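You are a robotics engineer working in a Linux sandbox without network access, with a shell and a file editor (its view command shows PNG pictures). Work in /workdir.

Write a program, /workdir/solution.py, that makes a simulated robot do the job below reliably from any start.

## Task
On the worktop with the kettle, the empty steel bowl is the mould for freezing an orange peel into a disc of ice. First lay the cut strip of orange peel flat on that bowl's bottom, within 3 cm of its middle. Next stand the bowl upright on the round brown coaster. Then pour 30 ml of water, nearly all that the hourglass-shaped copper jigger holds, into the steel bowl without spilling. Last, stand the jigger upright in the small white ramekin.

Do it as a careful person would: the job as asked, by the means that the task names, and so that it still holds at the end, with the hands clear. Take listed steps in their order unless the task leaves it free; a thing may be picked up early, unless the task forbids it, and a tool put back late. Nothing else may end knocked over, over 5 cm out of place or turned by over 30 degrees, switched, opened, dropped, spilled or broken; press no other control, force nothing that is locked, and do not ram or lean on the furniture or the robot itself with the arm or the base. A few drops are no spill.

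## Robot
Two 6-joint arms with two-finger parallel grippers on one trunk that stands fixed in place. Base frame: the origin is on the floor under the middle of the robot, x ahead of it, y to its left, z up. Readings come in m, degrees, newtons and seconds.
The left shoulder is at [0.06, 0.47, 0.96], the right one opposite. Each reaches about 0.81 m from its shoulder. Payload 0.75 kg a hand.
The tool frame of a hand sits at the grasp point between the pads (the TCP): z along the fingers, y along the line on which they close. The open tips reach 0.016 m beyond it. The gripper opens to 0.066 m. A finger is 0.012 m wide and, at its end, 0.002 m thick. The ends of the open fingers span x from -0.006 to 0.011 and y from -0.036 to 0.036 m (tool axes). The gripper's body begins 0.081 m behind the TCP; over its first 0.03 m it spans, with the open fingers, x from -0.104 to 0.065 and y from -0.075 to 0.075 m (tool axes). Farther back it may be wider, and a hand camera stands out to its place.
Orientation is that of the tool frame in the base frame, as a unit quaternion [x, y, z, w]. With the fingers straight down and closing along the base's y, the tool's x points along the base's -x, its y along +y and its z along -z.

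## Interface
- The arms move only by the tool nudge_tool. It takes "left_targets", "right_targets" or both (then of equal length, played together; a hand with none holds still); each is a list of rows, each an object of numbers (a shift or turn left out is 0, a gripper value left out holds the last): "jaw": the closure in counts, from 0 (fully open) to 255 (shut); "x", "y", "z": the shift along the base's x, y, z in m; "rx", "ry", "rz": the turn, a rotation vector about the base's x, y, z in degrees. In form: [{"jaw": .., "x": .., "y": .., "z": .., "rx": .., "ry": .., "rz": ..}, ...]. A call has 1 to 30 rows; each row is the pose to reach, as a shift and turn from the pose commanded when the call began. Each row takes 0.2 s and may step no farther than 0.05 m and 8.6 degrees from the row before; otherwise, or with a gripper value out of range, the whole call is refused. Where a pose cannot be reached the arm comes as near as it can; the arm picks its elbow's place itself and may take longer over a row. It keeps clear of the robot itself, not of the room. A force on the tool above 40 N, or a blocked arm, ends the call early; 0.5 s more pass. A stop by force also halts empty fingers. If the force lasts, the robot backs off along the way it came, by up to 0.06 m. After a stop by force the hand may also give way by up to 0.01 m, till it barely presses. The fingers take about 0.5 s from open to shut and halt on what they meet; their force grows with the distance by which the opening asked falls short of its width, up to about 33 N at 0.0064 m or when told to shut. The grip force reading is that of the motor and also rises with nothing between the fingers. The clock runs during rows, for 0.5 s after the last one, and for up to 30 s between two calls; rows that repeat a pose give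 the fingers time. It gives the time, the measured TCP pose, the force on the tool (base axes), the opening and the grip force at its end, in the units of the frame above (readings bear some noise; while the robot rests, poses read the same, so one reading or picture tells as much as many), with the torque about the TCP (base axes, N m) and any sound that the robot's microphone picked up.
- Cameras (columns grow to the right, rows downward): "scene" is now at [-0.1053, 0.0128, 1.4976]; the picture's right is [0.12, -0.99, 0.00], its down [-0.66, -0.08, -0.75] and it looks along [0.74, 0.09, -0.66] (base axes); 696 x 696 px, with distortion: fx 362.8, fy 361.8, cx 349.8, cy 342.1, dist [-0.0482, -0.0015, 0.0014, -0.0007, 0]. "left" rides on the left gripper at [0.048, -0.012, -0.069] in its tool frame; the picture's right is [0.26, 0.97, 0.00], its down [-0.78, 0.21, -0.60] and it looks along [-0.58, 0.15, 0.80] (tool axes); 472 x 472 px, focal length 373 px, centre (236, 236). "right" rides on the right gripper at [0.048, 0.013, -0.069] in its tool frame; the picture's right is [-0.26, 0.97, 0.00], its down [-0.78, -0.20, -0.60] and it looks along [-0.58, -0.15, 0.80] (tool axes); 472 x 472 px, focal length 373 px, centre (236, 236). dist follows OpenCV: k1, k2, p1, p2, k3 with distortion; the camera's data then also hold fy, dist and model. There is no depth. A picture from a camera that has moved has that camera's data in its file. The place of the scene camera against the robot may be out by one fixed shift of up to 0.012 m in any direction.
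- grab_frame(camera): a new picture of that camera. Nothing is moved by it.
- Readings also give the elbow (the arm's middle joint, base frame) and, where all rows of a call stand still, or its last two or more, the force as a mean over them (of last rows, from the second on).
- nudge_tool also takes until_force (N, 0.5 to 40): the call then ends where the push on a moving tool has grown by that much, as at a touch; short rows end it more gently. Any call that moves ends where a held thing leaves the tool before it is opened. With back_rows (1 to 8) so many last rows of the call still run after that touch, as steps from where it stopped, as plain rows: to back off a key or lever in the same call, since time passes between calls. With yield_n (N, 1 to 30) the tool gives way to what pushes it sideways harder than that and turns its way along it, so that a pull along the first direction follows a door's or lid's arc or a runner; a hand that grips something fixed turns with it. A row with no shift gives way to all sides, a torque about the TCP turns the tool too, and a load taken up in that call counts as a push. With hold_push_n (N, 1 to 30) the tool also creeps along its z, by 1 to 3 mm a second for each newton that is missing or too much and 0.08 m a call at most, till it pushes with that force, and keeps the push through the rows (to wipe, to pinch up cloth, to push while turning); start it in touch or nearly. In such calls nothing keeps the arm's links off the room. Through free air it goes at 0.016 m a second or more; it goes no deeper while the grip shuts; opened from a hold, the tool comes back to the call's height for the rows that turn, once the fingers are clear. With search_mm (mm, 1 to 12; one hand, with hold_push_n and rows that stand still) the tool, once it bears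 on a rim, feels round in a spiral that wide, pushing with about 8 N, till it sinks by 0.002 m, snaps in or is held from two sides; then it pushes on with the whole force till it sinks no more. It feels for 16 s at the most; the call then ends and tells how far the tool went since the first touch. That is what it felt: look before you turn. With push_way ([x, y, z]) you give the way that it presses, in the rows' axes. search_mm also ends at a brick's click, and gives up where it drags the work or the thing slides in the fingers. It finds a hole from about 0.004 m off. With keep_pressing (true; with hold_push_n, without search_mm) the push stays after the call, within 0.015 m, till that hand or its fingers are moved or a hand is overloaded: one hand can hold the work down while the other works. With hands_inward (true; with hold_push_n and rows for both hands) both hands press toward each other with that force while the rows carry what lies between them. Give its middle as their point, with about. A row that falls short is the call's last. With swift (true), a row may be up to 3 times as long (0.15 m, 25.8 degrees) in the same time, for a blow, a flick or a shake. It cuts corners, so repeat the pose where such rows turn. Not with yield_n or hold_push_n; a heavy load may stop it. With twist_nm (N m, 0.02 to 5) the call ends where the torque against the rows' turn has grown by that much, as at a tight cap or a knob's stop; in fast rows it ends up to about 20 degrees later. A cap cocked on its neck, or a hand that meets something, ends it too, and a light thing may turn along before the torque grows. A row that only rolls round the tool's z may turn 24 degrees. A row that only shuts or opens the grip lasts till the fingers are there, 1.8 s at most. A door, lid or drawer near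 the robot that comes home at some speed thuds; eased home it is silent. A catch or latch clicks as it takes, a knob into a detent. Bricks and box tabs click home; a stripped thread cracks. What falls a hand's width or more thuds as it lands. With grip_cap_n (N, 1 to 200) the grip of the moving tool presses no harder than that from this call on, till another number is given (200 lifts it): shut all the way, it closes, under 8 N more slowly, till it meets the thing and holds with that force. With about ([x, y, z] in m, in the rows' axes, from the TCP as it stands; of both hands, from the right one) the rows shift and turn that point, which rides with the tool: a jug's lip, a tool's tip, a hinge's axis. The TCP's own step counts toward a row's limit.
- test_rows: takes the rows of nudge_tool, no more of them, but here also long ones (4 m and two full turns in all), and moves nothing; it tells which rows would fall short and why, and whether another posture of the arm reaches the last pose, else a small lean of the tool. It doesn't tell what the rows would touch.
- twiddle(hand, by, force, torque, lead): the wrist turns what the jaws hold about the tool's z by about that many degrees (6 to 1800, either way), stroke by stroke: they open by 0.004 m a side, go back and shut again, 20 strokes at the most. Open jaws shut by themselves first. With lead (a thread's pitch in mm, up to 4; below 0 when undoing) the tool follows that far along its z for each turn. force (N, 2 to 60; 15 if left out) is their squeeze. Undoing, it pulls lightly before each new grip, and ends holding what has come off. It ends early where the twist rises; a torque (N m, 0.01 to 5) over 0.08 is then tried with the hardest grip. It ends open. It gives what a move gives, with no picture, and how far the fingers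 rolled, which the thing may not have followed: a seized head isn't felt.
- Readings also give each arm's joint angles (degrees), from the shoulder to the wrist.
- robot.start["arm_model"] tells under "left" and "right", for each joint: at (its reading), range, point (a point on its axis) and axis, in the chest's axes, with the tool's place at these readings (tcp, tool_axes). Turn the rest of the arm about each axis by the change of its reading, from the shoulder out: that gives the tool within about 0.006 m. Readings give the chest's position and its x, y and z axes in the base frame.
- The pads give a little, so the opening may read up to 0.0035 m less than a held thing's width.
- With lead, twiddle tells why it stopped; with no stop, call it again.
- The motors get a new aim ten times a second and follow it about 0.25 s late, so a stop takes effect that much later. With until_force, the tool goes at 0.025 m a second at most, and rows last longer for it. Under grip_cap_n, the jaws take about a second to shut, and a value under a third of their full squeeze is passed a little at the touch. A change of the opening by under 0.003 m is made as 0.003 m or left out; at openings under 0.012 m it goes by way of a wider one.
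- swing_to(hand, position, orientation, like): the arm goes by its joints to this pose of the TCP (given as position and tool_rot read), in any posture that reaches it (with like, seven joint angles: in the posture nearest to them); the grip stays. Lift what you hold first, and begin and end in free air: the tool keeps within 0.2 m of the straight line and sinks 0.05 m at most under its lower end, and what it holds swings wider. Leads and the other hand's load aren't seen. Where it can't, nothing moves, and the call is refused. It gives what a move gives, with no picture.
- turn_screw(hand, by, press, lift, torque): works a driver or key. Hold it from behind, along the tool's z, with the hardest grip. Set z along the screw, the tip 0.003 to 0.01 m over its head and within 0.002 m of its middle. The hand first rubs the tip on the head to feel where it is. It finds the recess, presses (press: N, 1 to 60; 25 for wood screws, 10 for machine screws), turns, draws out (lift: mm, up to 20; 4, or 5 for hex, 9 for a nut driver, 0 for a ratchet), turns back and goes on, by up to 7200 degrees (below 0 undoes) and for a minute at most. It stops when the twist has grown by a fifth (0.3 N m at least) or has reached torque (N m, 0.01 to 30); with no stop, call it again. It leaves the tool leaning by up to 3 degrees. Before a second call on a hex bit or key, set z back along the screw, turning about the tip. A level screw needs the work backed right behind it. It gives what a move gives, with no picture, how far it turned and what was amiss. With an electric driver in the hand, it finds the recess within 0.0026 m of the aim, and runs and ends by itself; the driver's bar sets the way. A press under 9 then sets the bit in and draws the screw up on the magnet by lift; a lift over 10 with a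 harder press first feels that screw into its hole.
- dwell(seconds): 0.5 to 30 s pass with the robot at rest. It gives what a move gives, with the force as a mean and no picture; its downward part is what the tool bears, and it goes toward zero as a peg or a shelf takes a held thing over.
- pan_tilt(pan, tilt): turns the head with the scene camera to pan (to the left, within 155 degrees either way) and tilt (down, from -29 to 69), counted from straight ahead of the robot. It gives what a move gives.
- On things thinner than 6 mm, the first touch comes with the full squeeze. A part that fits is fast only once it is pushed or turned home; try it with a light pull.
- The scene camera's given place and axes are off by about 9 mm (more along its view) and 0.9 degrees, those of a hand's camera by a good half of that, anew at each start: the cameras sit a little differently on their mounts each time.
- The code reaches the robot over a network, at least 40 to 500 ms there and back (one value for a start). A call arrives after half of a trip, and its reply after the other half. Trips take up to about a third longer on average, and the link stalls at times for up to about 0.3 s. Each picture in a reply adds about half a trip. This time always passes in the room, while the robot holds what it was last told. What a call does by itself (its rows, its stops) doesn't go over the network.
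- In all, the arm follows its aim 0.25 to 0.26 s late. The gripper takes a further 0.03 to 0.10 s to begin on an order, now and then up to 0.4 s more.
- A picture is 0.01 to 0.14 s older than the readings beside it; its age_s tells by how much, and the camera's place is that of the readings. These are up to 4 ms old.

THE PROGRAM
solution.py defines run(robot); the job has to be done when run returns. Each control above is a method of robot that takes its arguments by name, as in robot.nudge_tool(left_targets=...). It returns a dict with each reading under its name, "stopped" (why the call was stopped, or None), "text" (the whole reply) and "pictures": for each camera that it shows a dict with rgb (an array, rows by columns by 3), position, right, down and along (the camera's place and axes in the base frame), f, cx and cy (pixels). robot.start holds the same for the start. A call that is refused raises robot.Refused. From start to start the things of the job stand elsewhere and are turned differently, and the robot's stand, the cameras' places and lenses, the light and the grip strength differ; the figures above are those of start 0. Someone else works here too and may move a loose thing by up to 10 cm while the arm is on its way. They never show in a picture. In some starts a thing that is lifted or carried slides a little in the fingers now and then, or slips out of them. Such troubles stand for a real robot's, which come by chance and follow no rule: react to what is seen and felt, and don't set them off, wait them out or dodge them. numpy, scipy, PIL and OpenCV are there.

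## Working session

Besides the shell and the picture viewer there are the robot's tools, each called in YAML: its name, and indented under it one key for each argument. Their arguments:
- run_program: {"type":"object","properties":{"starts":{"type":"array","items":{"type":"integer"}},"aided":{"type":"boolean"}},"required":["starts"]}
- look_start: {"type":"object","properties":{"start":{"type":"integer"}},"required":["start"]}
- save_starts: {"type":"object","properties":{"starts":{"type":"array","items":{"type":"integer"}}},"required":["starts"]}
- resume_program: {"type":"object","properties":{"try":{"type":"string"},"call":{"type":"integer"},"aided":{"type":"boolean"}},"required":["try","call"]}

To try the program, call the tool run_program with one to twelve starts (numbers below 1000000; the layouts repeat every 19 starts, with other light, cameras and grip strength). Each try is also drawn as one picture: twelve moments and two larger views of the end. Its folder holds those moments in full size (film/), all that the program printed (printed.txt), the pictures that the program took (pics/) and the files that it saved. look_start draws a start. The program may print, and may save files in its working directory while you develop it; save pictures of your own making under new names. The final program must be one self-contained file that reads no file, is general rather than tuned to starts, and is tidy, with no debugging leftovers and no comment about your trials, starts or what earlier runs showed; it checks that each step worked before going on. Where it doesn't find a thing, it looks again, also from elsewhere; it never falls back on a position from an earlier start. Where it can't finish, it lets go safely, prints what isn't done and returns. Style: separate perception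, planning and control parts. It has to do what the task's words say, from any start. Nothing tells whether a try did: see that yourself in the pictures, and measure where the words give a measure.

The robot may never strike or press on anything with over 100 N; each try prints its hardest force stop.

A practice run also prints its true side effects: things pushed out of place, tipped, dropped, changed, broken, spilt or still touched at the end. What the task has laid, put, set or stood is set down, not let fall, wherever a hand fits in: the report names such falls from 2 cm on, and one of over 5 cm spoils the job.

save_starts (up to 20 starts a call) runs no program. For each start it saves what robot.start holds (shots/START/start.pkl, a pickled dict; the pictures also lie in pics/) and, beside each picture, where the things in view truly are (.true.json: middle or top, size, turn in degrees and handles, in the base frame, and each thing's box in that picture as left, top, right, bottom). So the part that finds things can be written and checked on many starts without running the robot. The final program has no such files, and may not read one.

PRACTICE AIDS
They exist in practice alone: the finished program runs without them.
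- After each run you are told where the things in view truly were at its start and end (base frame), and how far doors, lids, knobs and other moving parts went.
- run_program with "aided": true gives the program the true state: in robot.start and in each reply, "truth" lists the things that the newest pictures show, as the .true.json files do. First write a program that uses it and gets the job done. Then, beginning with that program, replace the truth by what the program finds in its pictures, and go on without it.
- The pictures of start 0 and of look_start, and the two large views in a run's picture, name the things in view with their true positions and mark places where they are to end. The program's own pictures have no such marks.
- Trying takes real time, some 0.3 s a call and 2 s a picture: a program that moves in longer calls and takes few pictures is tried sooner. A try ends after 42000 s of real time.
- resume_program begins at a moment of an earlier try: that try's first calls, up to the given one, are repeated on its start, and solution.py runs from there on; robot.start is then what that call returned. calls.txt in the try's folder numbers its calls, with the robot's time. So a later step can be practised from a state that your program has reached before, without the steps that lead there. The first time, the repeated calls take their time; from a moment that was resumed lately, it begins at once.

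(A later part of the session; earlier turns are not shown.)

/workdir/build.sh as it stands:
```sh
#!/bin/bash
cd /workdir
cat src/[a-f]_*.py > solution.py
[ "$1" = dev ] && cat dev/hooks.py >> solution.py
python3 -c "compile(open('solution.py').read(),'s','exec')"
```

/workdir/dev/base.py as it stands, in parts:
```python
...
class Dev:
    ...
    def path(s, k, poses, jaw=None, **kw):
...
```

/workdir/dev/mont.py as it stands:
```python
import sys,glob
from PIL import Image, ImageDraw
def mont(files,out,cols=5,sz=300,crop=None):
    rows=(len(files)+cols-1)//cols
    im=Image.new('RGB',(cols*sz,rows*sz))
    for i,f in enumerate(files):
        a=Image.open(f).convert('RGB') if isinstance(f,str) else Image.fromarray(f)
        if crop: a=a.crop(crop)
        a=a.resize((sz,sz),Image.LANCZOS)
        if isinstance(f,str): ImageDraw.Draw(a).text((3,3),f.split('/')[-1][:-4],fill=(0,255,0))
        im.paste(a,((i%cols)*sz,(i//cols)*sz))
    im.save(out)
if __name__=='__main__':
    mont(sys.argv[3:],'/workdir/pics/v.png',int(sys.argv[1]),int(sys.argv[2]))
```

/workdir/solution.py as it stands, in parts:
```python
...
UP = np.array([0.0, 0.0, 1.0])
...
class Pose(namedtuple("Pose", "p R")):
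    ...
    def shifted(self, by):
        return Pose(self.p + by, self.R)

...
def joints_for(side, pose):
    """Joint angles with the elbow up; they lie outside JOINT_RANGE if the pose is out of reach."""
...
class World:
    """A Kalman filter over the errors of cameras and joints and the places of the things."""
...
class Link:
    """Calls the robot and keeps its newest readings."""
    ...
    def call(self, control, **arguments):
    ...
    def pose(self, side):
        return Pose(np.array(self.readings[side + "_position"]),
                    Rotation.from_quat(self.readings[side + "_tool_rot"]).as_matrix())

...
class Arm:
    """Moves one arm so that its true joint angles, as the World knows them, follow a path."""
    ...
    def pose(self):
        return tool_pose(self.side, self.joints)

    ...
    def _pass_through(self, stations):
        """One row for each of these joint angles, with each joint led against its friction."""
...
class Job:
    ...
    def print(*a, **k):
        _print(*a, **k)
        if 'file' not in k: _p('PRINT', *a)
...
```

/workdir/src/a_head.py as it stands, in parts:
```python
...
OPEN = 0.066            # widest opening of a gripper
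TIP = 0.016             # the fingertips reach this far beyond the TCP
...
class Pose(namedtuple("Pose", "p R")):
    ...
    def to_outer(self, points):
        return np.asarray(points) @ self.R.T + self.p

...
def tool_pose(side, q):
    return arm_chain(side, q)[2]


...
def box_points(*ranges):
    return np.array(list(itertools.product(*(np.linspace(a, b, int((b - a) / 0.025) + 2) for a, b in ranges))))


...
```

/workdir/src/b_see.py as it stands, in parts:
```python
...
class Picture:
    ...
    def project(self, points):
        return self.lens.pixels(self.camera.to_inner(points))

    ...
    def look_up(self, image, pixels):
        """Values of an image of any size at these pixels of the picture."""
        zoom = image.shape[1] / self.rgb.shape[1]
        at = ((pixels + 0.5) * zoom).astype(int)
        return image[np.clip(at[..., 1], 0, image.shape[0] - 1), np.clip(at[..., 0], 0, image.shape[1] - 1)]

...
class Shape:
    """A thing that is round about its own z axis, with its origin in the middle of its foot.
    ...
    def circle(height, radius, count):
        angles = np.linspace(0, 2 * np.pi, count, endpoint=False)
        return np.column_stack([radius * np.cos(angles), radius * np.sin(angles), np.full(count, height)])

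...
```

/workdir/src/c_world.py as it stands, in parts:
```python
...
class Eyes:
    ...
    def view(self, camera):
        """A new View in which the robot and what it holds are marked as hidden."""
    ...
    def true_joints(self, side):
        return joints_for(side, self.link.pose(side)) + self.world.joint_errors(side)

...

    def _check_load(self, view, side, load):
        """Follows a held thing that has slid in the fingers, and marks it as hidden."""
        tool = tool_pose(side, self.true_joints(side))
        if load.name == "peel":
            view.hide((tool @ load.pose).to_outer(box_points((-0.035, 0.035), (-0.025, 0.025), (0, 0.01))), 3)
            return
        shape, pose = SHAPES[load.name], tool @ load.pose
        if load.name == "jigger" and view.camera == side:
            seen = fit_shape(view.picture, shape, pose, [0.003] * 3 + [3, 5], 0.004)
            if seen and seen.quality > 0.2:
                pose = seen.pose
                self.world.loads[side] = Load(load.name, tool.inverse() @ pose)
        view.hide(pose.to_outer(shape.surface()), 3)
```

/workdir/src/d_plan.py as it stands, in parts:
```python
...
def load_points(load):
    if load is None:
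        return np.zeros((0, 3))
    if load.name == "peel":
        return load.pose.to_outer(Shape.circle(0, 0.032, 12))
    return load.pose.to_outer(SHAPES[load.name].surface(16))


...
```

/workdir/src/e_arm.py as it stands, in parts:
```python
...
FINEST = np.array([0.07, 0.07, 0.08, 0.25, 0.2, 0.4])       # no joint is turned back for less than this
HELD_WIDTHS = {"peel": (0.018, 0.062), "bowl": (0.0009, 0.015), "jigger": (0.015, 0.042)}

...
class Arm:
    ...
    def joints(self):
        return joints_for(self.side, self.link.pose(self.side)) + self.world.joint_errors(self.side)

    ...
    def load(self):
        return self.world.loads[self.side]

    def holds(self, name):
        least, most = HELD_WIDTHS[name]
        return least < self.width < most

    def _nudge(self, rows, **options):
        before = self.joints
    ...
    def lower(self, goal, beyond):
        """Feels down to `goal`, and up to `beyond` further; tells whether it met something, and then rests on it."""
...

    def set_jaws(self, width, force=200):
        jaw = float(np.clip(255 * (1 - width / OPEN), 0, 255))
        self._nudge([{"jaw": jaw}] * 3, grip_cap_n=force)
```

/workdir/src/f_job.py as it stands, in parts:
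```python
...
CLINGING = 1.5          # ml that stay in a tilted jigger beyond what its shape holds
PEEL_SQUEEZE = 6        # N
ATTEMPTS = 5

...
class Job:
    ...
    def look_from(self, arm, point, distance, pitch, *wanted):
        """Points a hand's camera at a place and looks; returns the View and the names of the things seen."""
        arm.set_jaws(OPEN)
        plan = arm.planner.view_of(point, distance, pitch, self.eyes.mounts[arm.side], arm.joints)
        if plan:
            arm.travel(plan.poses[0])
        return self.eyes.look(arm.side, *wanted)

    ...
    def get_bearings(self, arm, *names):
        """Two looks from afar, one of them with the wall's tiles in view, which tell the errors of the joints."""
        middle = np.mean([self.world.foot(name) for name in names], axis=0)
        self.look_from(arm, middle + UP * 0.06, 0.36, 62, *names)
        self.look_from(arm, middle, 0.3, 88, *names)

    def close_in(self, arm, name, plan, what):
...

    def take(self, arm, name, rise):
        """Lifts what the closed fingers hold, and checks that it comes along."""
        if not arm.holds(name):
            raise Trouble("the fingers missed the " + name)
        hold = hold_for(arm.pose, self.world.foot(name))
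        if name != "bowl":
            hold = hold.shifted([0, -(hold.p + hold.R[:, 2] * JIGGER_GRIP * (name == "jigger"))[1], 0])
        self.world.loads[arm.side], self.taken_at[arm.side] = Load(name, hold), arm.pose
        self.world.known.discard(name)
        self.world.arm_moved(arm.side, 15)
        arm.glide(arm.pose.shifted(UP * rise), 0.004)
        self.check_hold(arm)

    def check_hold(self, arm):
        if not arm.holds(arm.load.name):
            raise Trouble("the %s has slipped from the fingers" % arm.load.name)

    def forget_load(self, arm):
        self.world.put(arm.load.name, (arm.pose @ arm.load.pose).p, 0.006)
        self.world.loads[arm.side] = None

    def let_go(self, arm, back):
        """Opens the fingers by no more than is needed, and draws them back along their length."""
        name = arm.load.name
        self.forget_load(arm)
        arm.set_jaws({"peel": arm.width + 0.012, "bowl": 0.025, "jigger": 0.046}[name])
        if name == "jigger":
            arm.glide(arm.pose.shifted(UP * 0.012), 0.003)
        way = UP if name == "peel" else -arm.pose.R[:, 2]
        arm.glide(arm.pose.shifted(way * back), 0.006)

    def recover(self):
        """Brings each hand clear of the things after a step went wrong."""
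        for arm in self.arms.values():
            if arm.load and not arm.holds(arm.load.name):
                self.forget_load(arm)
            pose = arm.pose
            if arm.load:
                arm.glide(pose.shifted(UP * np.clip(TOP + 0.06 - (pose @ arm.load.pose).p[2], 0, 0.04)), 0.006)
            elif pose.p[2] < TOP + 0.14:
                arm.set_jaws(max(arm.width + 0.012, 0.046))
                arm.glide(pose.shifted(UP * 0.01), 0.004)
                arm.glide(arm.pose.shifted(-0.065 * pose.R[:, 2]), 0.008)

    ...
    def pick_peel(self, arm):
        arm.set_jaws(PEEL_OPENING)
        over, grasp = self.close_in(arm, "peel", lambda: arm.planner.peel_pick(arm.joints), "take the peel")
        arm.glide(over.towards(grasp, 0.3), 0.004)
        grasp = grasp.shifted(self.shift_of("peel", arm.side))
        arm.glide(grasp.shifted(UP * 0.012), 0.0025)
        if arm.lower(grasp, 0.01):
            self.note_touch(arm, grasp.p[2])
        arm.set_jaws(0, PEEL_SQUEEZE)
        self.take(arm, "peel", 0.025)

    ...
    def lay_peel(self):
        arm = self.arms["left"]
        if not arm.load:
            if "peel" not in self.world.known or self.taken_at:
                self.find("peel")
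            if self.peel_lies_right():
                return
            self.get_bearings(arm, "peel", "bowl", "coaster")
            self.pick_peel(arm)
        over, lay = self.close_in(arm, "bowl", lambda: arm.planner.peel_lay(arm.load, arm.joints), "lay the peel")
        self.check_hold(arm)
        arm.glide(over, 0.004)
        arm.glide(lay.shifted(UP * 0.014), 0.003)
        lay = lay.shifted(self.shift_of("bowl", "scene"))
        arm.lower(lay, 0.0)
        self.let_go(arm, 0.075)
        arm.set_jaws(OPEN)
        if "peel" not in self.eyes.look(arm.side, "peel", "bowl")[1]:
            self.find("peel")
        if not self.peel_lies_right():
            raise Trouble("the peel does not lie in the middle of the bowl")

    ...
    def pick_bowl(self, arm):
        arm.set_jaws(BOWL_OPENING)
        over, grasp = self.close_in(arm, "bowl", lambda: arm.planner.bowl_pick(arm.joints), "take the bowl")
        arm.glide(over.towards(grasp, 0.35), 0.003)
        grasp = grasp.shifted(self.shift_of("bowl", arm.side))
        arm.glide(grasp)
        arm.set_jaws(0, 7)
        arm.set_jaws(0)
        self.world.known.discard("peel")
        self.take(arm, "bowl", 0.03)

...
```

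```bash
cd /workdir && grep -n "jaws (0, \|lower\|PRINT\|!!!\|put peel" runs/010_start12/dev.txt | cut -c1-200; cd runs/010_start12/pics; python3 /workdir/dev/mont.py 4 400 015_left.png 019_left.png 025_left.png 027_left.png 050_scene.png 064_left.png 066_left.png 102_left.png 104_left.png 140_left.png 176_left.png 178_left.png
```

```text
8:[9 8s]    put peel [0.38  0.121 0.915] was None
29:[33 39s]    lower True err (-1 -1 -0)
30:[34 43s]    jaws (0, 6) 0.0335 4.5
32:[36 46s] PRINT Trouble: the peel has slipped from the fingers
34:[36 46s]    put peel [0.386 0.127 0.936] was None
55:[65 80s]    lower True err (1 0 -1)
56:[66 83s]    jaws (0, 6) 0.0317 5.6
58:[68 86s] PRINT Trouble: the peel has slipped from the fingers
60:[68 86s]    put peel [0.381 0.132 0.936] was None
81:[97 120s]    lower True err (0 -1 -2)
82:[98 123s]    jaws (0, 6) 0.0328 4.1
84:[100 126s] PRINT Trouble: the peel has slipped from the fingers
86:[100 126s]    put peel [0.364 0.128 0.936] was None
107:[129 160s]    lower True err (1 -0 -2)
108:[130 163s]    jaws (0, 6) 0.0328 4.4
110:[132 166s] PRINT Trouble: the peel has slipped from the fingers
112:[132 166s]    put peel [0.352 0.127 0.935] was None
136:[164 204s]    lower True err (0 0 -0)
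137:[165 207s]    jaws (0, 6) 0.0326 3.6
139:[167 210s] PRINT Trouble: the peel has slipped from the fingers
141:[167 210s]    put peel [0.361 0.136 0.937] was None
147:[176 224s] PRINT Not done: lay the peel in the bowl, stand the bowl on the coaster, pour the water, stand the jigger in the ramekin (the peel has slipped from the fingers).
```

View /workdir/pics/v.png

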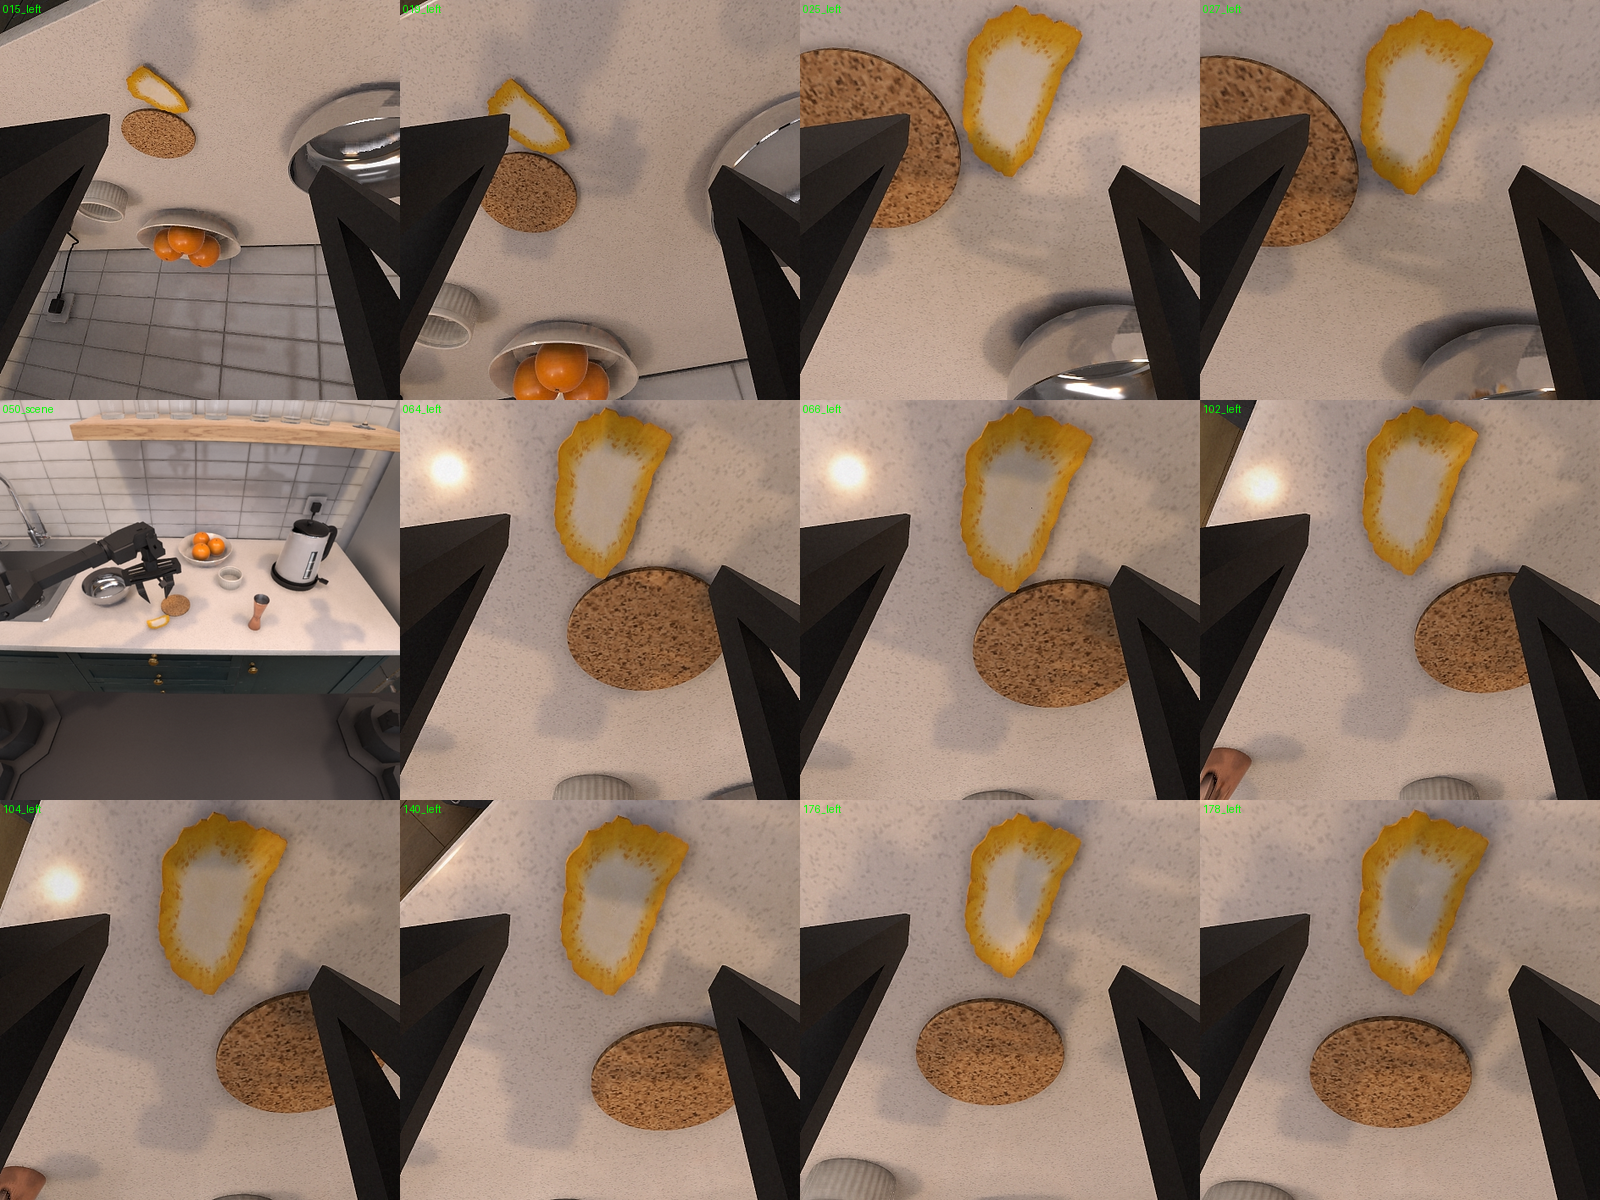

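```bash
cd /workdir && sed -n 28,38p runs/010_start12/calls.txt | cut -c1-200; cat > dev/x1.py <<'E'

def run(robot):
    link, world = Link(robot), World(); arm = Arm(link, world, 'left')
    def show(tag, pic=True):
        r = link.call('grab_frame', camera='left'); t = [t for t in r['truth'] if t['name'] == 'orange peel']
        print(tag, arm.pose.p.round(4), 'w', arm.width, link.readings['left_gripper_force'], t and (t[0]['centre'], [c[2] for c in t[0]['corners']], t[0]['top_z']))
    show('closed')
    link.call('dwell', seconds=2); show('dwell')
    p = arm.pose
    for k in range(1, 7):
        arm._pass_through([joints_for('left', p.shifted(UP * 0.004 * k))]); show(k)
E
cat src/[a-e]_*.py dev/x1.py > solution.py
```

```text
28 34.7 s nudge_tool
29 35.6 s nudge_tool
30 36.6 s nudge_tool
31 37.5 s nudge_tool
32 38.5 s nudge_tool
33 39.4 s nudge_tool
34 42.9 s nudge_tool
35 44.4 s nudge_tool
36 45.5 s nudge_tool
37 47.6 s nudge_tool
38 48.7 s nudge_tool
```

resume_program:
  try: "010_start12"
  call: 34
  aided: true

```text
start 12: the program ran to its end; ended at 54 s after 15 calls; force stops 0; side effects: peel is still touched; picture: runs/011_start12/film.png
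truly, at the start (base frame, m): orange peel middle [0.38, 0.13, 0.914]; steel cube bowl middle [0.509, 0.331, 0.938], turned 123.0 degrees; coaster middle [0.45, 0.088, 0.913], turned 53.0 degrees; tall copper jigger middle [0.367, -0.17, 0.971], turned -31.0 degrees; ramekin middle [0.573, -0.107, 0.933], turned 0.0 degrees; kettle switch middle [0.549, -0.453, 0.948], turned to 0.0 degrees (shut 0.0, open 14.0); kettle lid middle [0.623, -0.371, 1.125], turned to -0.0 degrees (shut 0.0, open 82.0); kettle middle [0.632, -0.398, 1.024], turned -70.0 degrees; kettle base middle [0.621, -0.368, 0.921], turned -70.0 degrees
truly, at the end (base frame, m): orange peel middle [0.379, 0.131, 0.926]; steel cube bowl middle [0.509, 0.331, 0.938], turned 123.0 degrees; coaster middle [0.45, 0.088, 0.913], turned 53.0 degrees; tall copper jigger middle [0.367, -0.17, 0.971], turned -31.0 degrees; ramekin middle [0.573, -0.107, 0.933], turned 0.0 degrees; top sink run drawer middle [0.524, 0.155, 0.787], slid to 0.0 (shut 0.0, open 0.475); second sink run drawer middle [0.524, 0.155, 0.641], slid to 0.0 (shut 0.0, open 0.475); kettle switch middle [0.549, -0.453, 0.948], turned to 0.0 degrees (shut 0.0, open 14.0); orange middle [0.711, 0.003, 0.953]; kettle lid middle [0.623, -0.371, 1.125], turned to -0.0 degrees (shut 0.0, open 82.0); kettle middle [0.632, -0.398, 1.024], turned -70.0 degrees; white fruit bowl middle [0.757, -0.015, 0.934], turned -90.0 degrees; orange middle [0.756, -0.061, 0.953]; kettle base middle [0.621, -0.368, 0.921], turned -70.0 degrees; orange middle [0.804, 0.001, 0.953]
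truly, parts that move: kettle switch turns from 0 (shut) to 14 (open) degrees: 0 at the start, 0 to 0 on the way, 0 at the end; kettle lid turns from 0 (shut) to 82 (open) degrees: -0 at the start, -0 to -0 on the way, -0 at the end; top sink run drawer slides from 0 (shut) to 475 (open) mm: 0 at the start, 0 to 0 on the way, 0 at the end; second sink run drawer slides from 0 (shut) to 475 (open) mm: 0 at the start, 0 to 0 on the way, 0 at the end
closed [0.3842 0.1368 0.9264] w 0.0335 4.4 ([0.379, 0.131, 0.914], [0.913, 0.918, 0.916, 0.913], 0.919)
dwell [0.3842 0.1368 0.9264] w 0.0335 4.4 ([0.379, 0.131, 0.914], [0.913, 0.918, 0.916, 0.913], 0.919)
1 [0.3839 0.1368 0.9275] w 0.0333 3.6 ([0.379, 0.131, 0.914], [0.912, 0.917, 0.918, 0.914], 0.92)
2 [0.3844 0.1365 0.9371] w 0.0202 2.9 ([0.379, 0.131, 0.916], [0.914, 0.917, 0.918, 0.914], 0.926)
3 [0.3849 0.1364 0.9387] w 0.0075 1.5 ([0.38, 0.13, 0.918], [0.915, 0.92, 0.923, 0.916], 0.93)
4 [0.3845 0.137  0.9404] w 0.0032 3.4 ([0.379, 0.131, 0.919], [0.916, 0.921, 0.924, 0.918], 0.931)
5 [0.3839 0.1376 0.9436] w 0.0 28.7 ([0.378, 0.132, 0.921], [0.918, 0.924, 0.927, 0.92], 0.935)
6 [0.3843 0.1367 0.948 ] w 0.0 28.7 ([0.379, 0.131, 0.926], [0.922, 0.929, 0.932, 0.925], 0.939)
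```

```bash
cd /workdir/runs/011_start12/pics; ls; python3 /workdir/dev/mont.py 4 400 $(ls *_left.png | tail -8)
```

```text
043_left.json
043_left.png
045_left.json
045_left.png
047_left.json
047_left.png
050_left.json
050_left.png
052_left.json
052_left.png
054_left.json
054_left.png
056_left.json
056_left.png
058_left.json
058_left.png
```

View /workdir/pics/v.png

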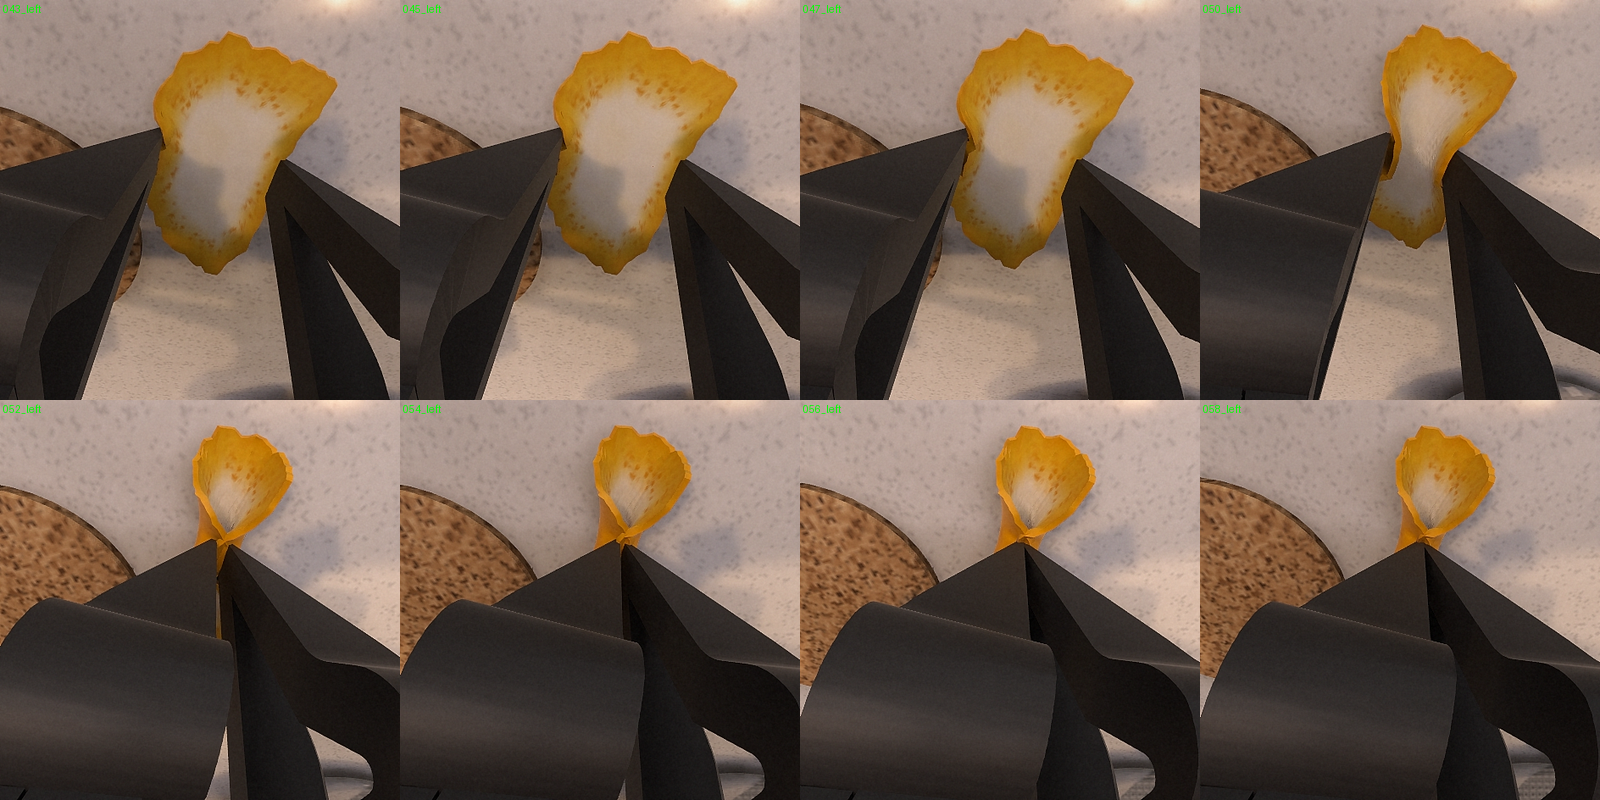

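```bash
cd /workdir && python3 - <<'E'
def sub(p,*pairs):
    s=open(p).read()
    for a,b in pairs:
        assert s.count(a)==1,(p,a,s.count(a))
        s=s.replace(a,b)
    open(p,'w').write(s)
open('dev/sub.py','w').write('''def sub(p,*pairs):
    s=open('/workdir/src/'+p).read()
    for a,b in pairs:
        assert s.count(a)==1,(p,a,s.count(a))
        s=s.replace(a,b)
    open('/workdir/src/'+p,'w').write(s)
''')
sub('src/e_arm.py',('''HELD_WIDTHS = {"peel": (0.018, 0.062), "bowl"''','''HELD_WIDTHS = {"bowl"'''),
('''    def holds(self, name):
        least, most = HELD_WIDTHS[name]
        return least < self.width < most

''',''),
('''    def set_jaws(self, width, force=200):
        jaw = float(np.clip(255 * (1 - width / OPEN), 0, 255))
        self._nudge([{"jaw": jaw}] * 3, grip_cap_n=force)
''','''    def set_jaws(self, width, force=200, gradually=False):
        steps = max(1, int(abs(width - self.width) / 0.0032)) if gradually else 1
        jaws = np.clip(255 * (1 - np.linspace(self.width, width, steps + 1)[1:] / OPEN), 0, 255)
        self._nudge([{"jaw": float(jaw)} for jaw in (*jaws, jaws[-1], jaws[-1])], grip_cap_n=force)
'''))
sub('src/d_plan.py',('load.pose.to_outer(Shape.circle(0, 0.032, 12))','load.pose.to_outer(Shape.circle(-0.008, 0.032, 12))'))
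sub('src/c_world.py',('''    def _check_load(self, view, side, load):''','''    def peel_between_fingers(self, side):
        picture = self.view(side).picture
        spots = box_points((0.008, 0.034), (-0.015, 0.015), (TIP - 0.006, TIP + 0.006))
        pixels = picture.project(tool_pose(side, self.true_joints(side)).to_outer(spots))
        return picture.look_up(np.maximum(picture.materials["peel"], picture.materials["fruit"]), pixels).mean() > 0.15

    def _check_load(self, view, side, load):'''))
sub('src/f_job.py',
('PEEL_SQUEEZE = 6        # N\n','PEEL_BEND = 0.6         # the peel is held by its own spring, bent to this share of its width\nLIGHT_GRIP = 7          # N\n'),
('''        """Two looks from afar, one of them with the wall's tiles in view, which tell the errors of the joints."""''','''        """A look from afar with the wall's tiles in view, which tells the errors of the joints."""'''),
('''        self.look_from(arm, middle, 0.3, 88, *names)
''',''),
('''    def take(self, arm, name, rise):
        """Lifts what the closed fingers hold, and checks that it comes along."""
        if not arm.holds(name):
''','''    def holds(self, arm, name):
        if name == "peel":
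            return self.eyes.peel_between_fingers(arm.side)
        least, most = HELD_WIDTHS[name]
        return least < arm.width < most

    def take(self, arm, name, rise):
        """Lifts what the closed fingers hold, and checks that it comes along."""
        if not self.holds(arm, name):
'''),
('if not arm.holds(arm.load.name):\n            raise','if not self.holds(arm, arm.load.name):\n            raise'),
('if arm.load and not arm.holds(arm.load.name):','if arm.load and not self.holds(arm, arm.load.name):'),
('(arm.pose @ arm.load.pose).p, 0.006)','(arm.pose @ arm.load.pose).p, 0.02)'),
('''arm.set_jaws({"peel": arm.width + 0.012, "bowl": 0.025, "jigger": 0.046}[name])''','''arm.set_jaws({"peel": self.world.peel_width + 0.008, "bowl": 0.025, "jigger": 0.046}[name], gradually=True)'''),
('arm.set_jaws(max(arm.width + 0.012, 0.046))','arm.set_jaws(max(arm.width + 0.012, 0.046), gradually=True)'),
('arm.set_jaws(0, PEEL_SQUEEZE)','arm.set_jaws(PEEL_BEND * self.world.peel_width, LIGHT_GRIP)'),
('''        arm.lower(lay, 0.0)
''','''        arm.lower(lay.shifted(UP * 0.004), 0.0)
'''),
)
s=open('src/f_job.py').read().replace('arm.set_jaws(0, 7)','arm.set_jaws(0, LIGHT_GRIP)'); open('src/f_job.py','w').write(s)
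E
./build.sh dev
```

```text
(no output)
```

run_program:
  starts: [12]
  aided: true

```text
start 12: the program ran to its end; ended at 271 s after 216 calls; force stops 0; side effects: spilled 11 ml or g; something was spilt; picture: runs/012_start12/film.png
truly, at the start (base frame, m): orange peel middle [0.38, 0.13, 0.914]; steel cube bowl middle [0.509, 0.331, 0.938], turned 123.0 degrees; coaster middle [0.45, 0.088, 0.913], turned 53.0 degrees; tall copper jigger middle [0.367, -0.17, 0.971], turned -31.0 degrees; ramekin middle [0.573, -0.107, 0.933], turned 0.0 degrees; kettle switch middle [0.549, -0.453, 0.948], turned to 0.0 degrees (shut 0.0, open 14.0); kettle lid middle [0.623, -0.371, 1.125], turned to -0.0 degrees (shut 0.0, open 82.0); kettle middle [0.632, -0.398, 1.024], turned -70.0 degrees; kettle base middle [0.621, -0.368, 0.921], turned -70.0 degrees
truly, at the end (base frame, m): orange peel middle [0.44, 0.087, 0.924]; steel cube bowl middle [0.442, 0.081, 0.944], turned 97.0 degrees; tall copper jigger middle [0.573, -0.108, 0.979], turned -31.0 degrees; ramekin middle [0.573, -0.107, 0.933], turned 0.0 degrees; kettle switch middle [0.549, -0.453, 0.948], turned to 0.0 degrees (shut 0.0, open 14.0); kettle lid middle [0.623, -0.371, 1.125], turned to -0.0 degrees (shut 0.0, open 82.0); kettle middle [0.632, -0.398, 1.024], turned -70.0 degrees; kettle base middle [0.621, -0.368, 0.921], turned -70.0 degrees
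truly, parts that move: kettle switch turns from 0 (shut) to 14 (open) degrees: 0 at the start, 0 to 0 on the way, 0 at the end; kettle lid turns from 0 (shut) to 82 (open) degrees: -0 at the start, -0 to -0 on the way, -0 at the end; top sink run drawer slides from 0 (shut) to 475 (open) mm: 0 at the start, 0 to 0 on the way, 0 at the end; second sink run drawer slides from 0 (shut) to 475 (open) mm: 0 at the start, 0 to 0 on the way, 0 at the end
Trouble: the left arm was stopped: stopped in row 4 (left hand): the held thing left the tool; the commanded pose is now the measured one
water 36.30609799990094
Done.
calls 216 time 270.7 tilt 73.5080714675815
```

```bash
cd /workdir && cut -c1-210 runs/012_start12/dev.txt | tail -n +25
```

```text
[22 29s]    glide left [0.385 0.126 0.938] err (-1 -1 -1) 0.4
[29 35s]    lower True err (0 -0 0)
[30 38s]    jaws (np.float64(0.026248078973135396), 7) 0.033 4.0
[32 41s] !!! time: 40.8 | left_position: [0.3841, 0.1383, 0.9461] | left_tool_rot: [-0.206, 0.978, 0.026, 0.001] | left_ft_force: [6.0, -7.0, 3.2] | left_wrist_torque: [0.27, 0.28, 0.04] | left_width: 0.0244 | 
[32 41s] PRINT Trouble: the left arm was stopped: stopped in row 4 (left hand): the held thing left the tool; the commanded pose is now the measured one
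[32 41s] >> recover
[35 44s]    glide left [0.384 0.129 0.986] err (0 -0 -0) 0.3
[35 44s] >> lay_peel
[40 52s]    travel left [0.515 0.327 1.008] err (2 -1 0) q [-17.  24.  67.  -0.  89. -70.]
[41 52s]    put bowl [0.459 0.266 0.968] was [0.515 0.327 0.91 ]
[41 52s] look scene ('bowl',) b(7 -2) c(3 -5) j(4 -8) r(2 -8) | held tilt 0.3 true None err (9 -3 9) | j:0.61/0.96/1.00 c:0.69/0.99/1.00 b:- bW:0.55/0.91/0.86 r:0.42/0.80/1.00
[42 52s] look left ('bowl',)  | d(0 -0 0)(-0.0 -0.2 -0.5) je(-0.2 0.0 -0.1 -1.4 -2.1 2.2) | held tilt 0.5 true None err (9 -4 9) | bW:-
[45 58s]    travel left [0.462 0.267 1.008] err (-1 -1 1) q [-27.  18.  76.  -0.  86. -64.]
[46 58s] look scene ('bowl',) b(7 -2) c(4 -5) j(4 -9) r(3 -8) | held tilt 0.2 true None err (8 -3 9) | j:0.62/0.97/1.00 c:0.69/0.99/1.00 b:0.47/0.88/0.81 r:0.41/0.79/1.00
[47 58s] look left ('bowl',)  | d(0 0 0)(0.0 0.0 0.0) je(-0.2 0.0 -0.1 -1.4 -2.1 2.0) | held tilt 0.2 true None err (8 -3 9) | b:0.22/0.73/0.14 bW:0.20/0.74/0.14
[49 60s]    glide left [0.462 0.267 1.008] err (-0 -1 0) 0.3
[52 64s]    glide left [0.462 0.267 0.944] err (0 -1 0) 0.2
[53 64s] look scene ('bowl',) b(7 -2) c(4 -5) j(4 -9) r(3 -8) | held tilt 0.1 true None err (8 -3 9) | j:0.61/0.97/1.00 c:0.69/0.99/1.00 b:0.49/0.93/0.54 r:0.41/0.79/1.00
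[58 69s]    lower True err (0 -1 3)
[58 69s] >> let_go
[58 69s]    put peel [0.462 0.266 0.92 ] was None
[59 72s]    jaws (np.float64(0.05174679828855899),) 0.0513 0.0
[62 77s]    glide left [0.462 0.266 1.012] err (1 1 5) 0.1
[63 78s]    jaws (0.066,) 0.066 0.1
[64 78s] look left ('peel', 'bowl') b(7 -2) | d(-0 0 0)(0.0 -0.0 -0.1) je(-0.2 -0.0 -0.1 -1.3 -2.1 2.0) | b:0.41/0.95/0.34
[64 78s] >> find
[65 78s] look scene ('peel',) p(12 -0) b(7 -3) c(4 -6) j(4 -9) r(3 -9) | j:0.62/0.97/1.00 c:0.69/0.99/1.00 b:0.45/0.88/0.76 r:0.41/0.79/1.00
[65 78s] >> stand_bowl
[65 78s] >> find
[66 78s] look scene ('bowl',) p(12 -0) b(7 -3) c(4 -6) j(4 -9) r(3 -9) | j:0.62/0.97/1.00 c:0.69/0.99/1.00 b:0.45/0.87/0.76 r:0.41/0.80/1.00
[66 78s] >> pick_bowl
[67 81s]    jaws (0.04,) 0.04 0.1
[68 83s]    travel left [0.387 0.304 1.012] err (1 -1 3) q [-27.  -2. 101.   1.  74. -90.]
[69 83s] look scene ('bowl',) p(12 -0) b(7 -3) c(4 -6) j(4 -9) r(3 -9) | j:0.62/0.97/1.00 c:0.69/0.99/1.00 b:0.47/0.88/0.67 r:0.42/0.81/1.00
[70 83s] look left ('bowl',) b(6 -3) | d(-1 0 -0)(0.0 0.6 0.7) je(-0.2 0.1 -0.2 -1.5 -1.5 1.4) | b:0.38/0.98/0.20
[71 86s]    glide left [0.388 0.304 0.993] err (-2 -0 1) 0.7
[72 86s] look left ('bowl',) b(6 -3) | d(-0 -0 0)(-0.1 0.1 0.1) je(-0.2 0.1 -0.2 -1.6 -1.5 1.4) | b:0.30/1.00/0.20
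[74 89s]    glide left [0.391 0.302 0.957] err (0 0 -0) 0.2
[75 93s]    jaws (0, 7) 0.0032 8.1
[76 94s]    jaws (0,) 0.0027 32.8
[78 96s]    glide left [0.391 0.303 0.983] err (0 -1 1) 0.3
[79 96s] look scene ('coaster',) c(3 -6) j(3 -9) r(2 -9) | held tilt 0.2 true 2 err (10 5 -3) | j:0.61/0.96/1.00 c:0.69/0.99/1.00 r:0.41/0.80/1.00
[81 101s]    travel left [0.399 0.141 0.989] err (-1 0 -1) q [-44.  19.  79.  -1.  77. -86.]
[82 101s] look scene ('coaster',) j(3 -9) r(2 -9) | held tilt 0.5 true 2 err (11 2 -1) | j:0.61/0.96/1.00 c:- cW:- r:0.41/0.80/1.00
[87 106s]    glide left [0.399 0.141 0.975] err (1 -1 1) 0.3
[98 116s]    lower True err (-0 1 -1)
[98 116s] >> let_go
[98 116s]    put bowl [0.453 0.083 0.916] was None
[99 119s]    jaws (0.025,) 0.025 0.1
[101 122s]    glide left [0.395 0.146 1.013] err (0 -0 1) 0.3
[102 122s] look left ('bowl',)  | d(0 -0 0)(-0.1 -0.1 0.0) je(-0.2 0.1 -0.3 -1.7 -1.8 1.6) | b:0.38/0.95/0.13 bW:0.35/0.98/0.12 c:-
[103 124s]    jaws (0.066,) 0.066 0.1
[106 131s]    travel left [0.385 0.123 1.074] err (1 1 1) q [-47.  24.  53.   0. 101.  -2.]
[107 131s] look left ('bowl', 'coaster') b(3 -7) r(2 -8) | d(0 -1 -0)(-0.4 0.2 0.2) je(-0.0 0.1 -0.3 -2.0 -1.9 1.5) | b:0.56/0.89/0.79 cW:- r:0.46/0.82/1.00
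[109 136s]    travel left [0.28  0.498 1.16 ] err (-3 1 3) q [  8. -24.  94.  -1. 108.   8.]
[109 136s] >> find
[110 136s] look scene ('bowl',) b(4 -7) j(3 -9) r(2 -9) | j:0.61/0.97/1.00 b:0.64/0.93/1.00 r:0.42/0.81/1.00
[111 136s] look scene ('bowl', 'coaster') b(4 -6) j(3 -9) r(2 -9) | j:0.61/0.96/1.00 b:0.63/0.93/1.00 cW:- r:0.41/0.80/1.00
[111 136s] >> pour_water
[111 136s] >> stand_bowl
[111 136s] >> find
[112 136s] look scene ('bowl',) b(4 -6) j(3 -9) r(2 -9) | j:0.61/0.96/1.00 b:0.62/0.93/1.00 r:0.41/0.80/1.00
[112 136s] >> pick_jigger
[112 136s] >> find
[113 136s] look scene ('jigger',) b(4 -6) j(3 -9) r(2 -9) | j:0.61/0.96/1.00 b:0.62/0.93/1.00 r:0.40/0.79/1.00
[114 140s]    travel left [0.28  0.498 1.16 ] err (0 1 1) q [  8. -24.  94.  -0. 108.   7.]
[115 141s]    jaws (0.066,) 0.066 0.0
[117 145s]    travel right [ 0.281 -0.258  1.136] err (1 3 -4) q [ 47. -26. 106.  -4.  73.   9.]
[118 145s] look right ('jigger', 'ramekin') j(3 -7) r(3 -7) | d(-2 -6 -3)(-1.6 0.4 0.4) je(-0.1 -0.3 0.3 -2.3 0.9 -4.9) | j:0.59/0.95/1.00 r:0.38/0.79/1.00
[119 147s]    jaws (0.066,) 0.066 0.0
[120 149s]    travel right [ 0.351 -0.188  1.074] err (1 -0 -1) q [44.  8. 78.  0. 92.  1.]
[121 149s] look right ('jigger',) b(4 -4) j(3 -7) r(3 -7) | d(1 -1 -0)(0.1 0.3 0.2) je(-0.4 -0.2 0.2 -2.0 0.9 -5.1) | j:0.22/0.47/1.00 r:0.42/0.78/1.00 b:0.34/0.73/0.38
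[121 149s]    water height 0.10425000000000001
[122 151s]    jaws (0.066,) 0.066 0.1
[123 152s]    travel right [ 0.338 -0.197  1.08 ] err (1 1 1) q [45. -0. 87. -0. 84.  1.]
[124 152s] look right ('jigger',) b(4 -5) j(2 -7) r(2 -7) | d(-0 -1 -0)(-0.2 0.1 0.1) je(-0.4 -0.2 0.2 -2.0 1.0 -5.2) | j:0.39/0.69/1.00 r:0.36/0.68/1.00 b:0.37/0.80/0.41
[124 152s]    water height 0.10400000000000001
[124 152s] WATER 36.30609799990094
[124 152s] PRINT water 36.30609799990094
[125 154s]    jaws (0.052,) 0.052 0.0
[128 160s]    travel right [ 0.316 -0.196  1.012] err (3 -0 -0) q [ 64. -16. 131. -60.  39.  85.]
[129 160s] look scene ('jigger',) b(4 -5) j(2 -7) r(2 -7) | j:0.59/0.96/0.85 b:0.61/0.93/1.00 r:0.39/0.77/1.00
[130 160s] look right ('jigger',) j(2 -7) | d(-0 -0 -1)(0.1 0.2 -0.2) je(-0.4 -0.2 0.2 -1.8 0.8 -4.9) | j:0.45/0.88/0.80 c:-
[131 162s]    glide right [ 0.315 -0.196  1.012] err (0 -1 -1) 0.4
[133 165s]    glide right [ 0.345 -0.186  0.988] err (-1 -1 -1) 0.5
[134 165s] look right ('jigger',) j(1 -7) | d(-0 -0 -0)(-0.2 -0.0 0.1) je(-0.4 -0.2 0.3 -2.0 0.8 -4.9) | j:0.52/0.89/0.84
[136 168s]    glide right [ 0.37  -0.177  0.966] err (1 0 -0) 0.2
[137 168s] look right ('jigger',) j(1 -7) | d(-0 0 -2)(0.0 0.2 -0.1) je(-0.4 0.0 0.3 -1.9 0.7 -4.8) | j:0.50/0.84/0.66
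[138 169s]    glide right [ 0.37  -0.176  0.966] err (1 1 -1) 0.3
[139 172s]    jaws (0, 7) 0.0243 9.1
[140 174s]    jaws (0,) 0.0237 31.6
[142 176s]    glide right [ 0.37  -0.176  0.986] err (1 1 0) 0.4
[143 176s] look right ()  | d(-0 0 0)(0.1 0.0 -0.1) je(-0.4 -0.1 0.2 -1.9 0.8 -4.7) | held tilt 2.1 true 1 err (2 -7 2) | 
[148 186s]    travel right [0.407 0.105 1.069] err (1 0 1) q [60. 32. 57. -6. 36.  7.]
[149 186s] look scene ('bowl',) b(3 -5) | held tilt 0.1 true 2 err (7 -7 5) | b:0.41/0.92/0.55
[150 186s] look right ('bowl',)  | d(0 -1 -2)(-0.6 -0.2 0.1) je(-0.4 -0.1 0.2 -2.2 1.2 -5.0) | held tilt 1.4 true 2 err (7 -8 3) | bW:-
[154 191s] look right ('bowl',) b(3 -5) | d(-3 2 -1)(-0.1 0.4 0.3) je(-0.1 -0.0 0.1 -2.1 1.3 -4.6) | held tilt 25.0 true 25 err (5 -6 3) | bW:0.45/0.99/0.23
[155 191s] look scene ('bowl',)  | held tilt 25.0 true 25 err (5 -6 3) | b:- bW:- c:-
[163 204s] look right ()  | d(-0 0 0)(0.2 0.7 -0.1) je(-0.1 -0.0 0.1 -1.8 1.3 -4.1) | held tilt 60.9 true 61 err (7 -7 5) | 
[166 208s] look right ()  | d(-0 0 0)(0.0 -0.3 0.2) je(-0.1 -0.0 0.0 -2.0 1.4 -4.4) | held tilt 68.5 true 70 err (8 -6 3) | 
[176 226s] >> stand_jigger
[179 232s]    travel right [ 0.508 -0.138  1.032] err (-1 -2 0) q [ 44.  12.  96. -47.  28.  60.]
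[180 232s] look scene ('ramekin',) b(2 -5) r(1 -8) | held tilt 0.2 true 2 err (3 -7 4) | b:0.58/0.91/1.00 r:0.29/0.77/0.55
[181 232s] look right ('ramekin',)  | d(0 -0 0)(-0.5 -0.3 0.3) je(-0.1 -0.0 0.0 -2.4 1.3 -4.9) | held tilt 0.9 true 2 err (4 -7 5) | rW:0.12/0.30/0.52
[184 237s]    glide right [ 0.574 -0.116  1.031] err (1 -0 -1) 0.2
[185 237s] look right ('ramekin',)  | d(1 1 3)(0.3 -0.4 0.2) je(-0.1 -0.1 -0.1 -2.5 0.9 -4.6) | held tilt 0.2 true 3 err (5 -7 8) | rW:0.15/0.60/0.17
[186 237s] look scene ('ramekin',) b(2 -5) r(1 -8) | held tilt 0.2 true 3 err (5 -7 8) | b:0.59/0.92/1.00 r:0.29/0.66/0.56
[188 240s]    glide right [ 0.574 -0.116  1.016] err (-1 -0 -2) 0.4
[205 256s]    lower True err (-1 -1 6)
[205 256s] >> let_go
[205 256s]    put jigger [ 0.573 -0.116  0.924] was None
[206 258s]    jaws (0.046,) 0.046 0.0
[208 260s]    glide right [ 0.573 -0.117  0.99 ] err (0 1 -1) 0.3
[211 264s]    glide right [ 0.516 -0.135  1.033] err (1 1 2) 0.4
[212 264s] look right ('jigger', 'ramekin') j(0 -9) | d(-0 -0 -2)(-0.3 0.2 0.0) je(-0.1 0.1 0.1 -2.3 1.2 -4.7) | j:0.33/0.86/0.71 r:0.08/0.36/0.34 rW:0.15/0.38/0.46
[215 271s]    travel right [ 0.28  -0.498  1.16 ] err (-2 1 -1) q [ -7. -24.  95.   0. 108.  -7.]
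[216 271s] look scene ('jigger', 'ramekin') b(2 -5) j(2 -8) r(0 -8) | b:0.59/0.93/1.00 j:0.33/0.75/1.00 r:0.32/0.65/0.74
[216 271s] PRINT Done.
```

View /workdir/runs/012_start12/film.png

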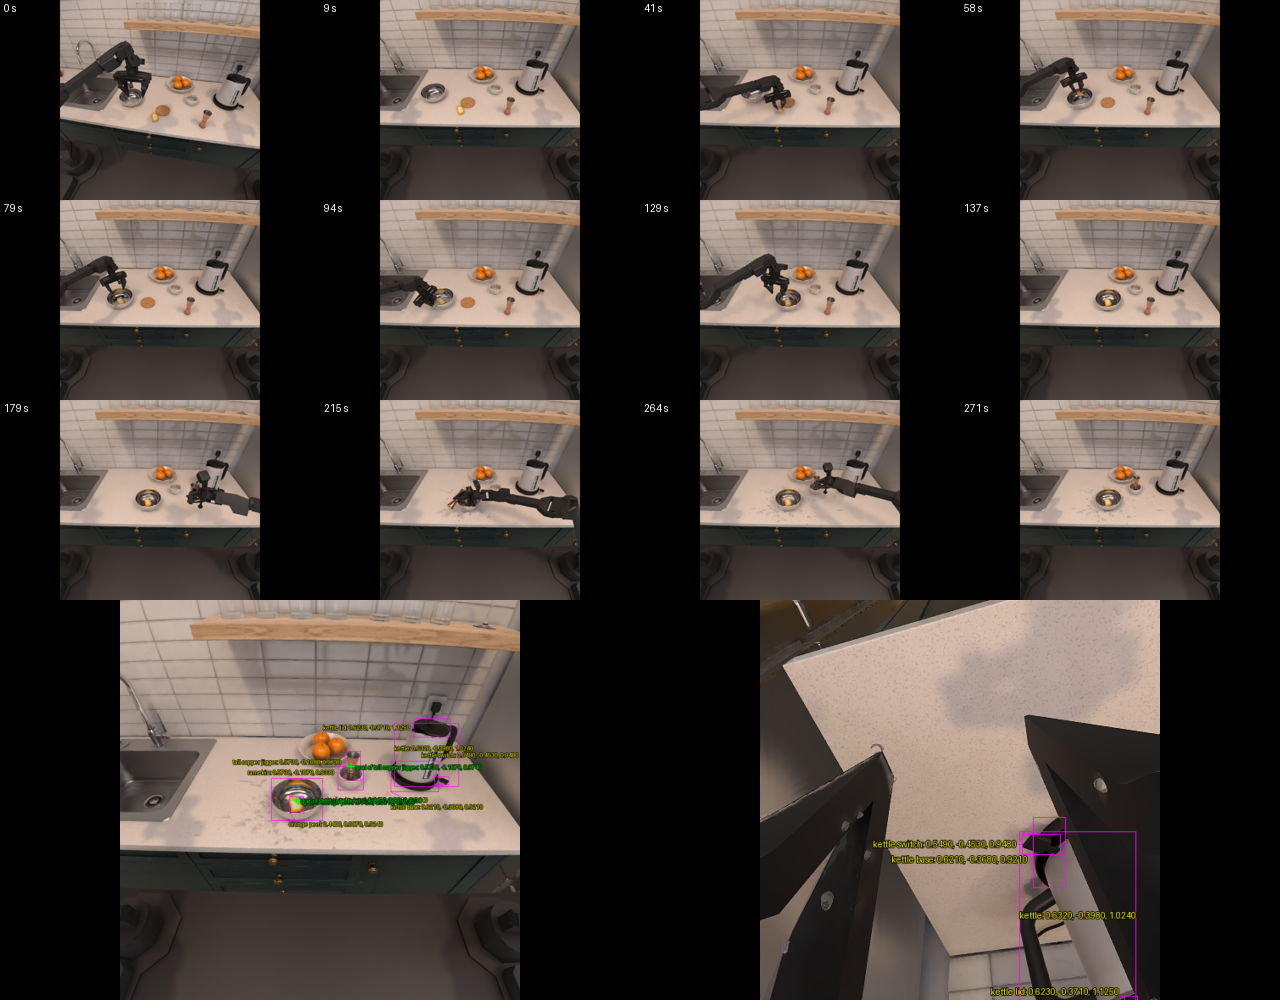

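```bash
cd /workdir/runs/012_start12; ls film; ls pics/*.png | tail -14 | tr '\n' ' '; python3 - <<'E'
import sys,glob; sys.path.insert(0,'/workdir/dev')
from mont import mont
import numpy as np
from PIL import Image
f=sorted(glob.glob('film/*')); P=sorted(glob.glob('pics/*.png'))
def crop(p,b): 
    im=Image.open(p).convert('RGB'); s=im.size[0]/696; return np.array(im.crop([int(x*s) for x in b]))
R=[p for p in P if 'right' in p][-7:-2]
mont([crop(f[9],(200,230,440,470)),crop(P[-1],(200,230,440,470))]+R[:4],'/workdir/pics/v.png',3,520)
E
```

```text
00_0s.png
01_9s.png
02_41s.png
03_58s.png
04_79s.png
05_94s.png
06_129s.png
07_137s.png
08_179s.png
09_215s.png
10_264s.png
11_271s.png
pics/158_right.png pics/165_right.png pics/172_scene.png pics/173_right.png pics/177_right.png pics/178_scene.png pics/187_right.png pics/190_right.png pics/206_scene.png pics/207_right.png pics/211_right.png pics/212_scene.png pics/239_right.png pics/244_scene.png 
```

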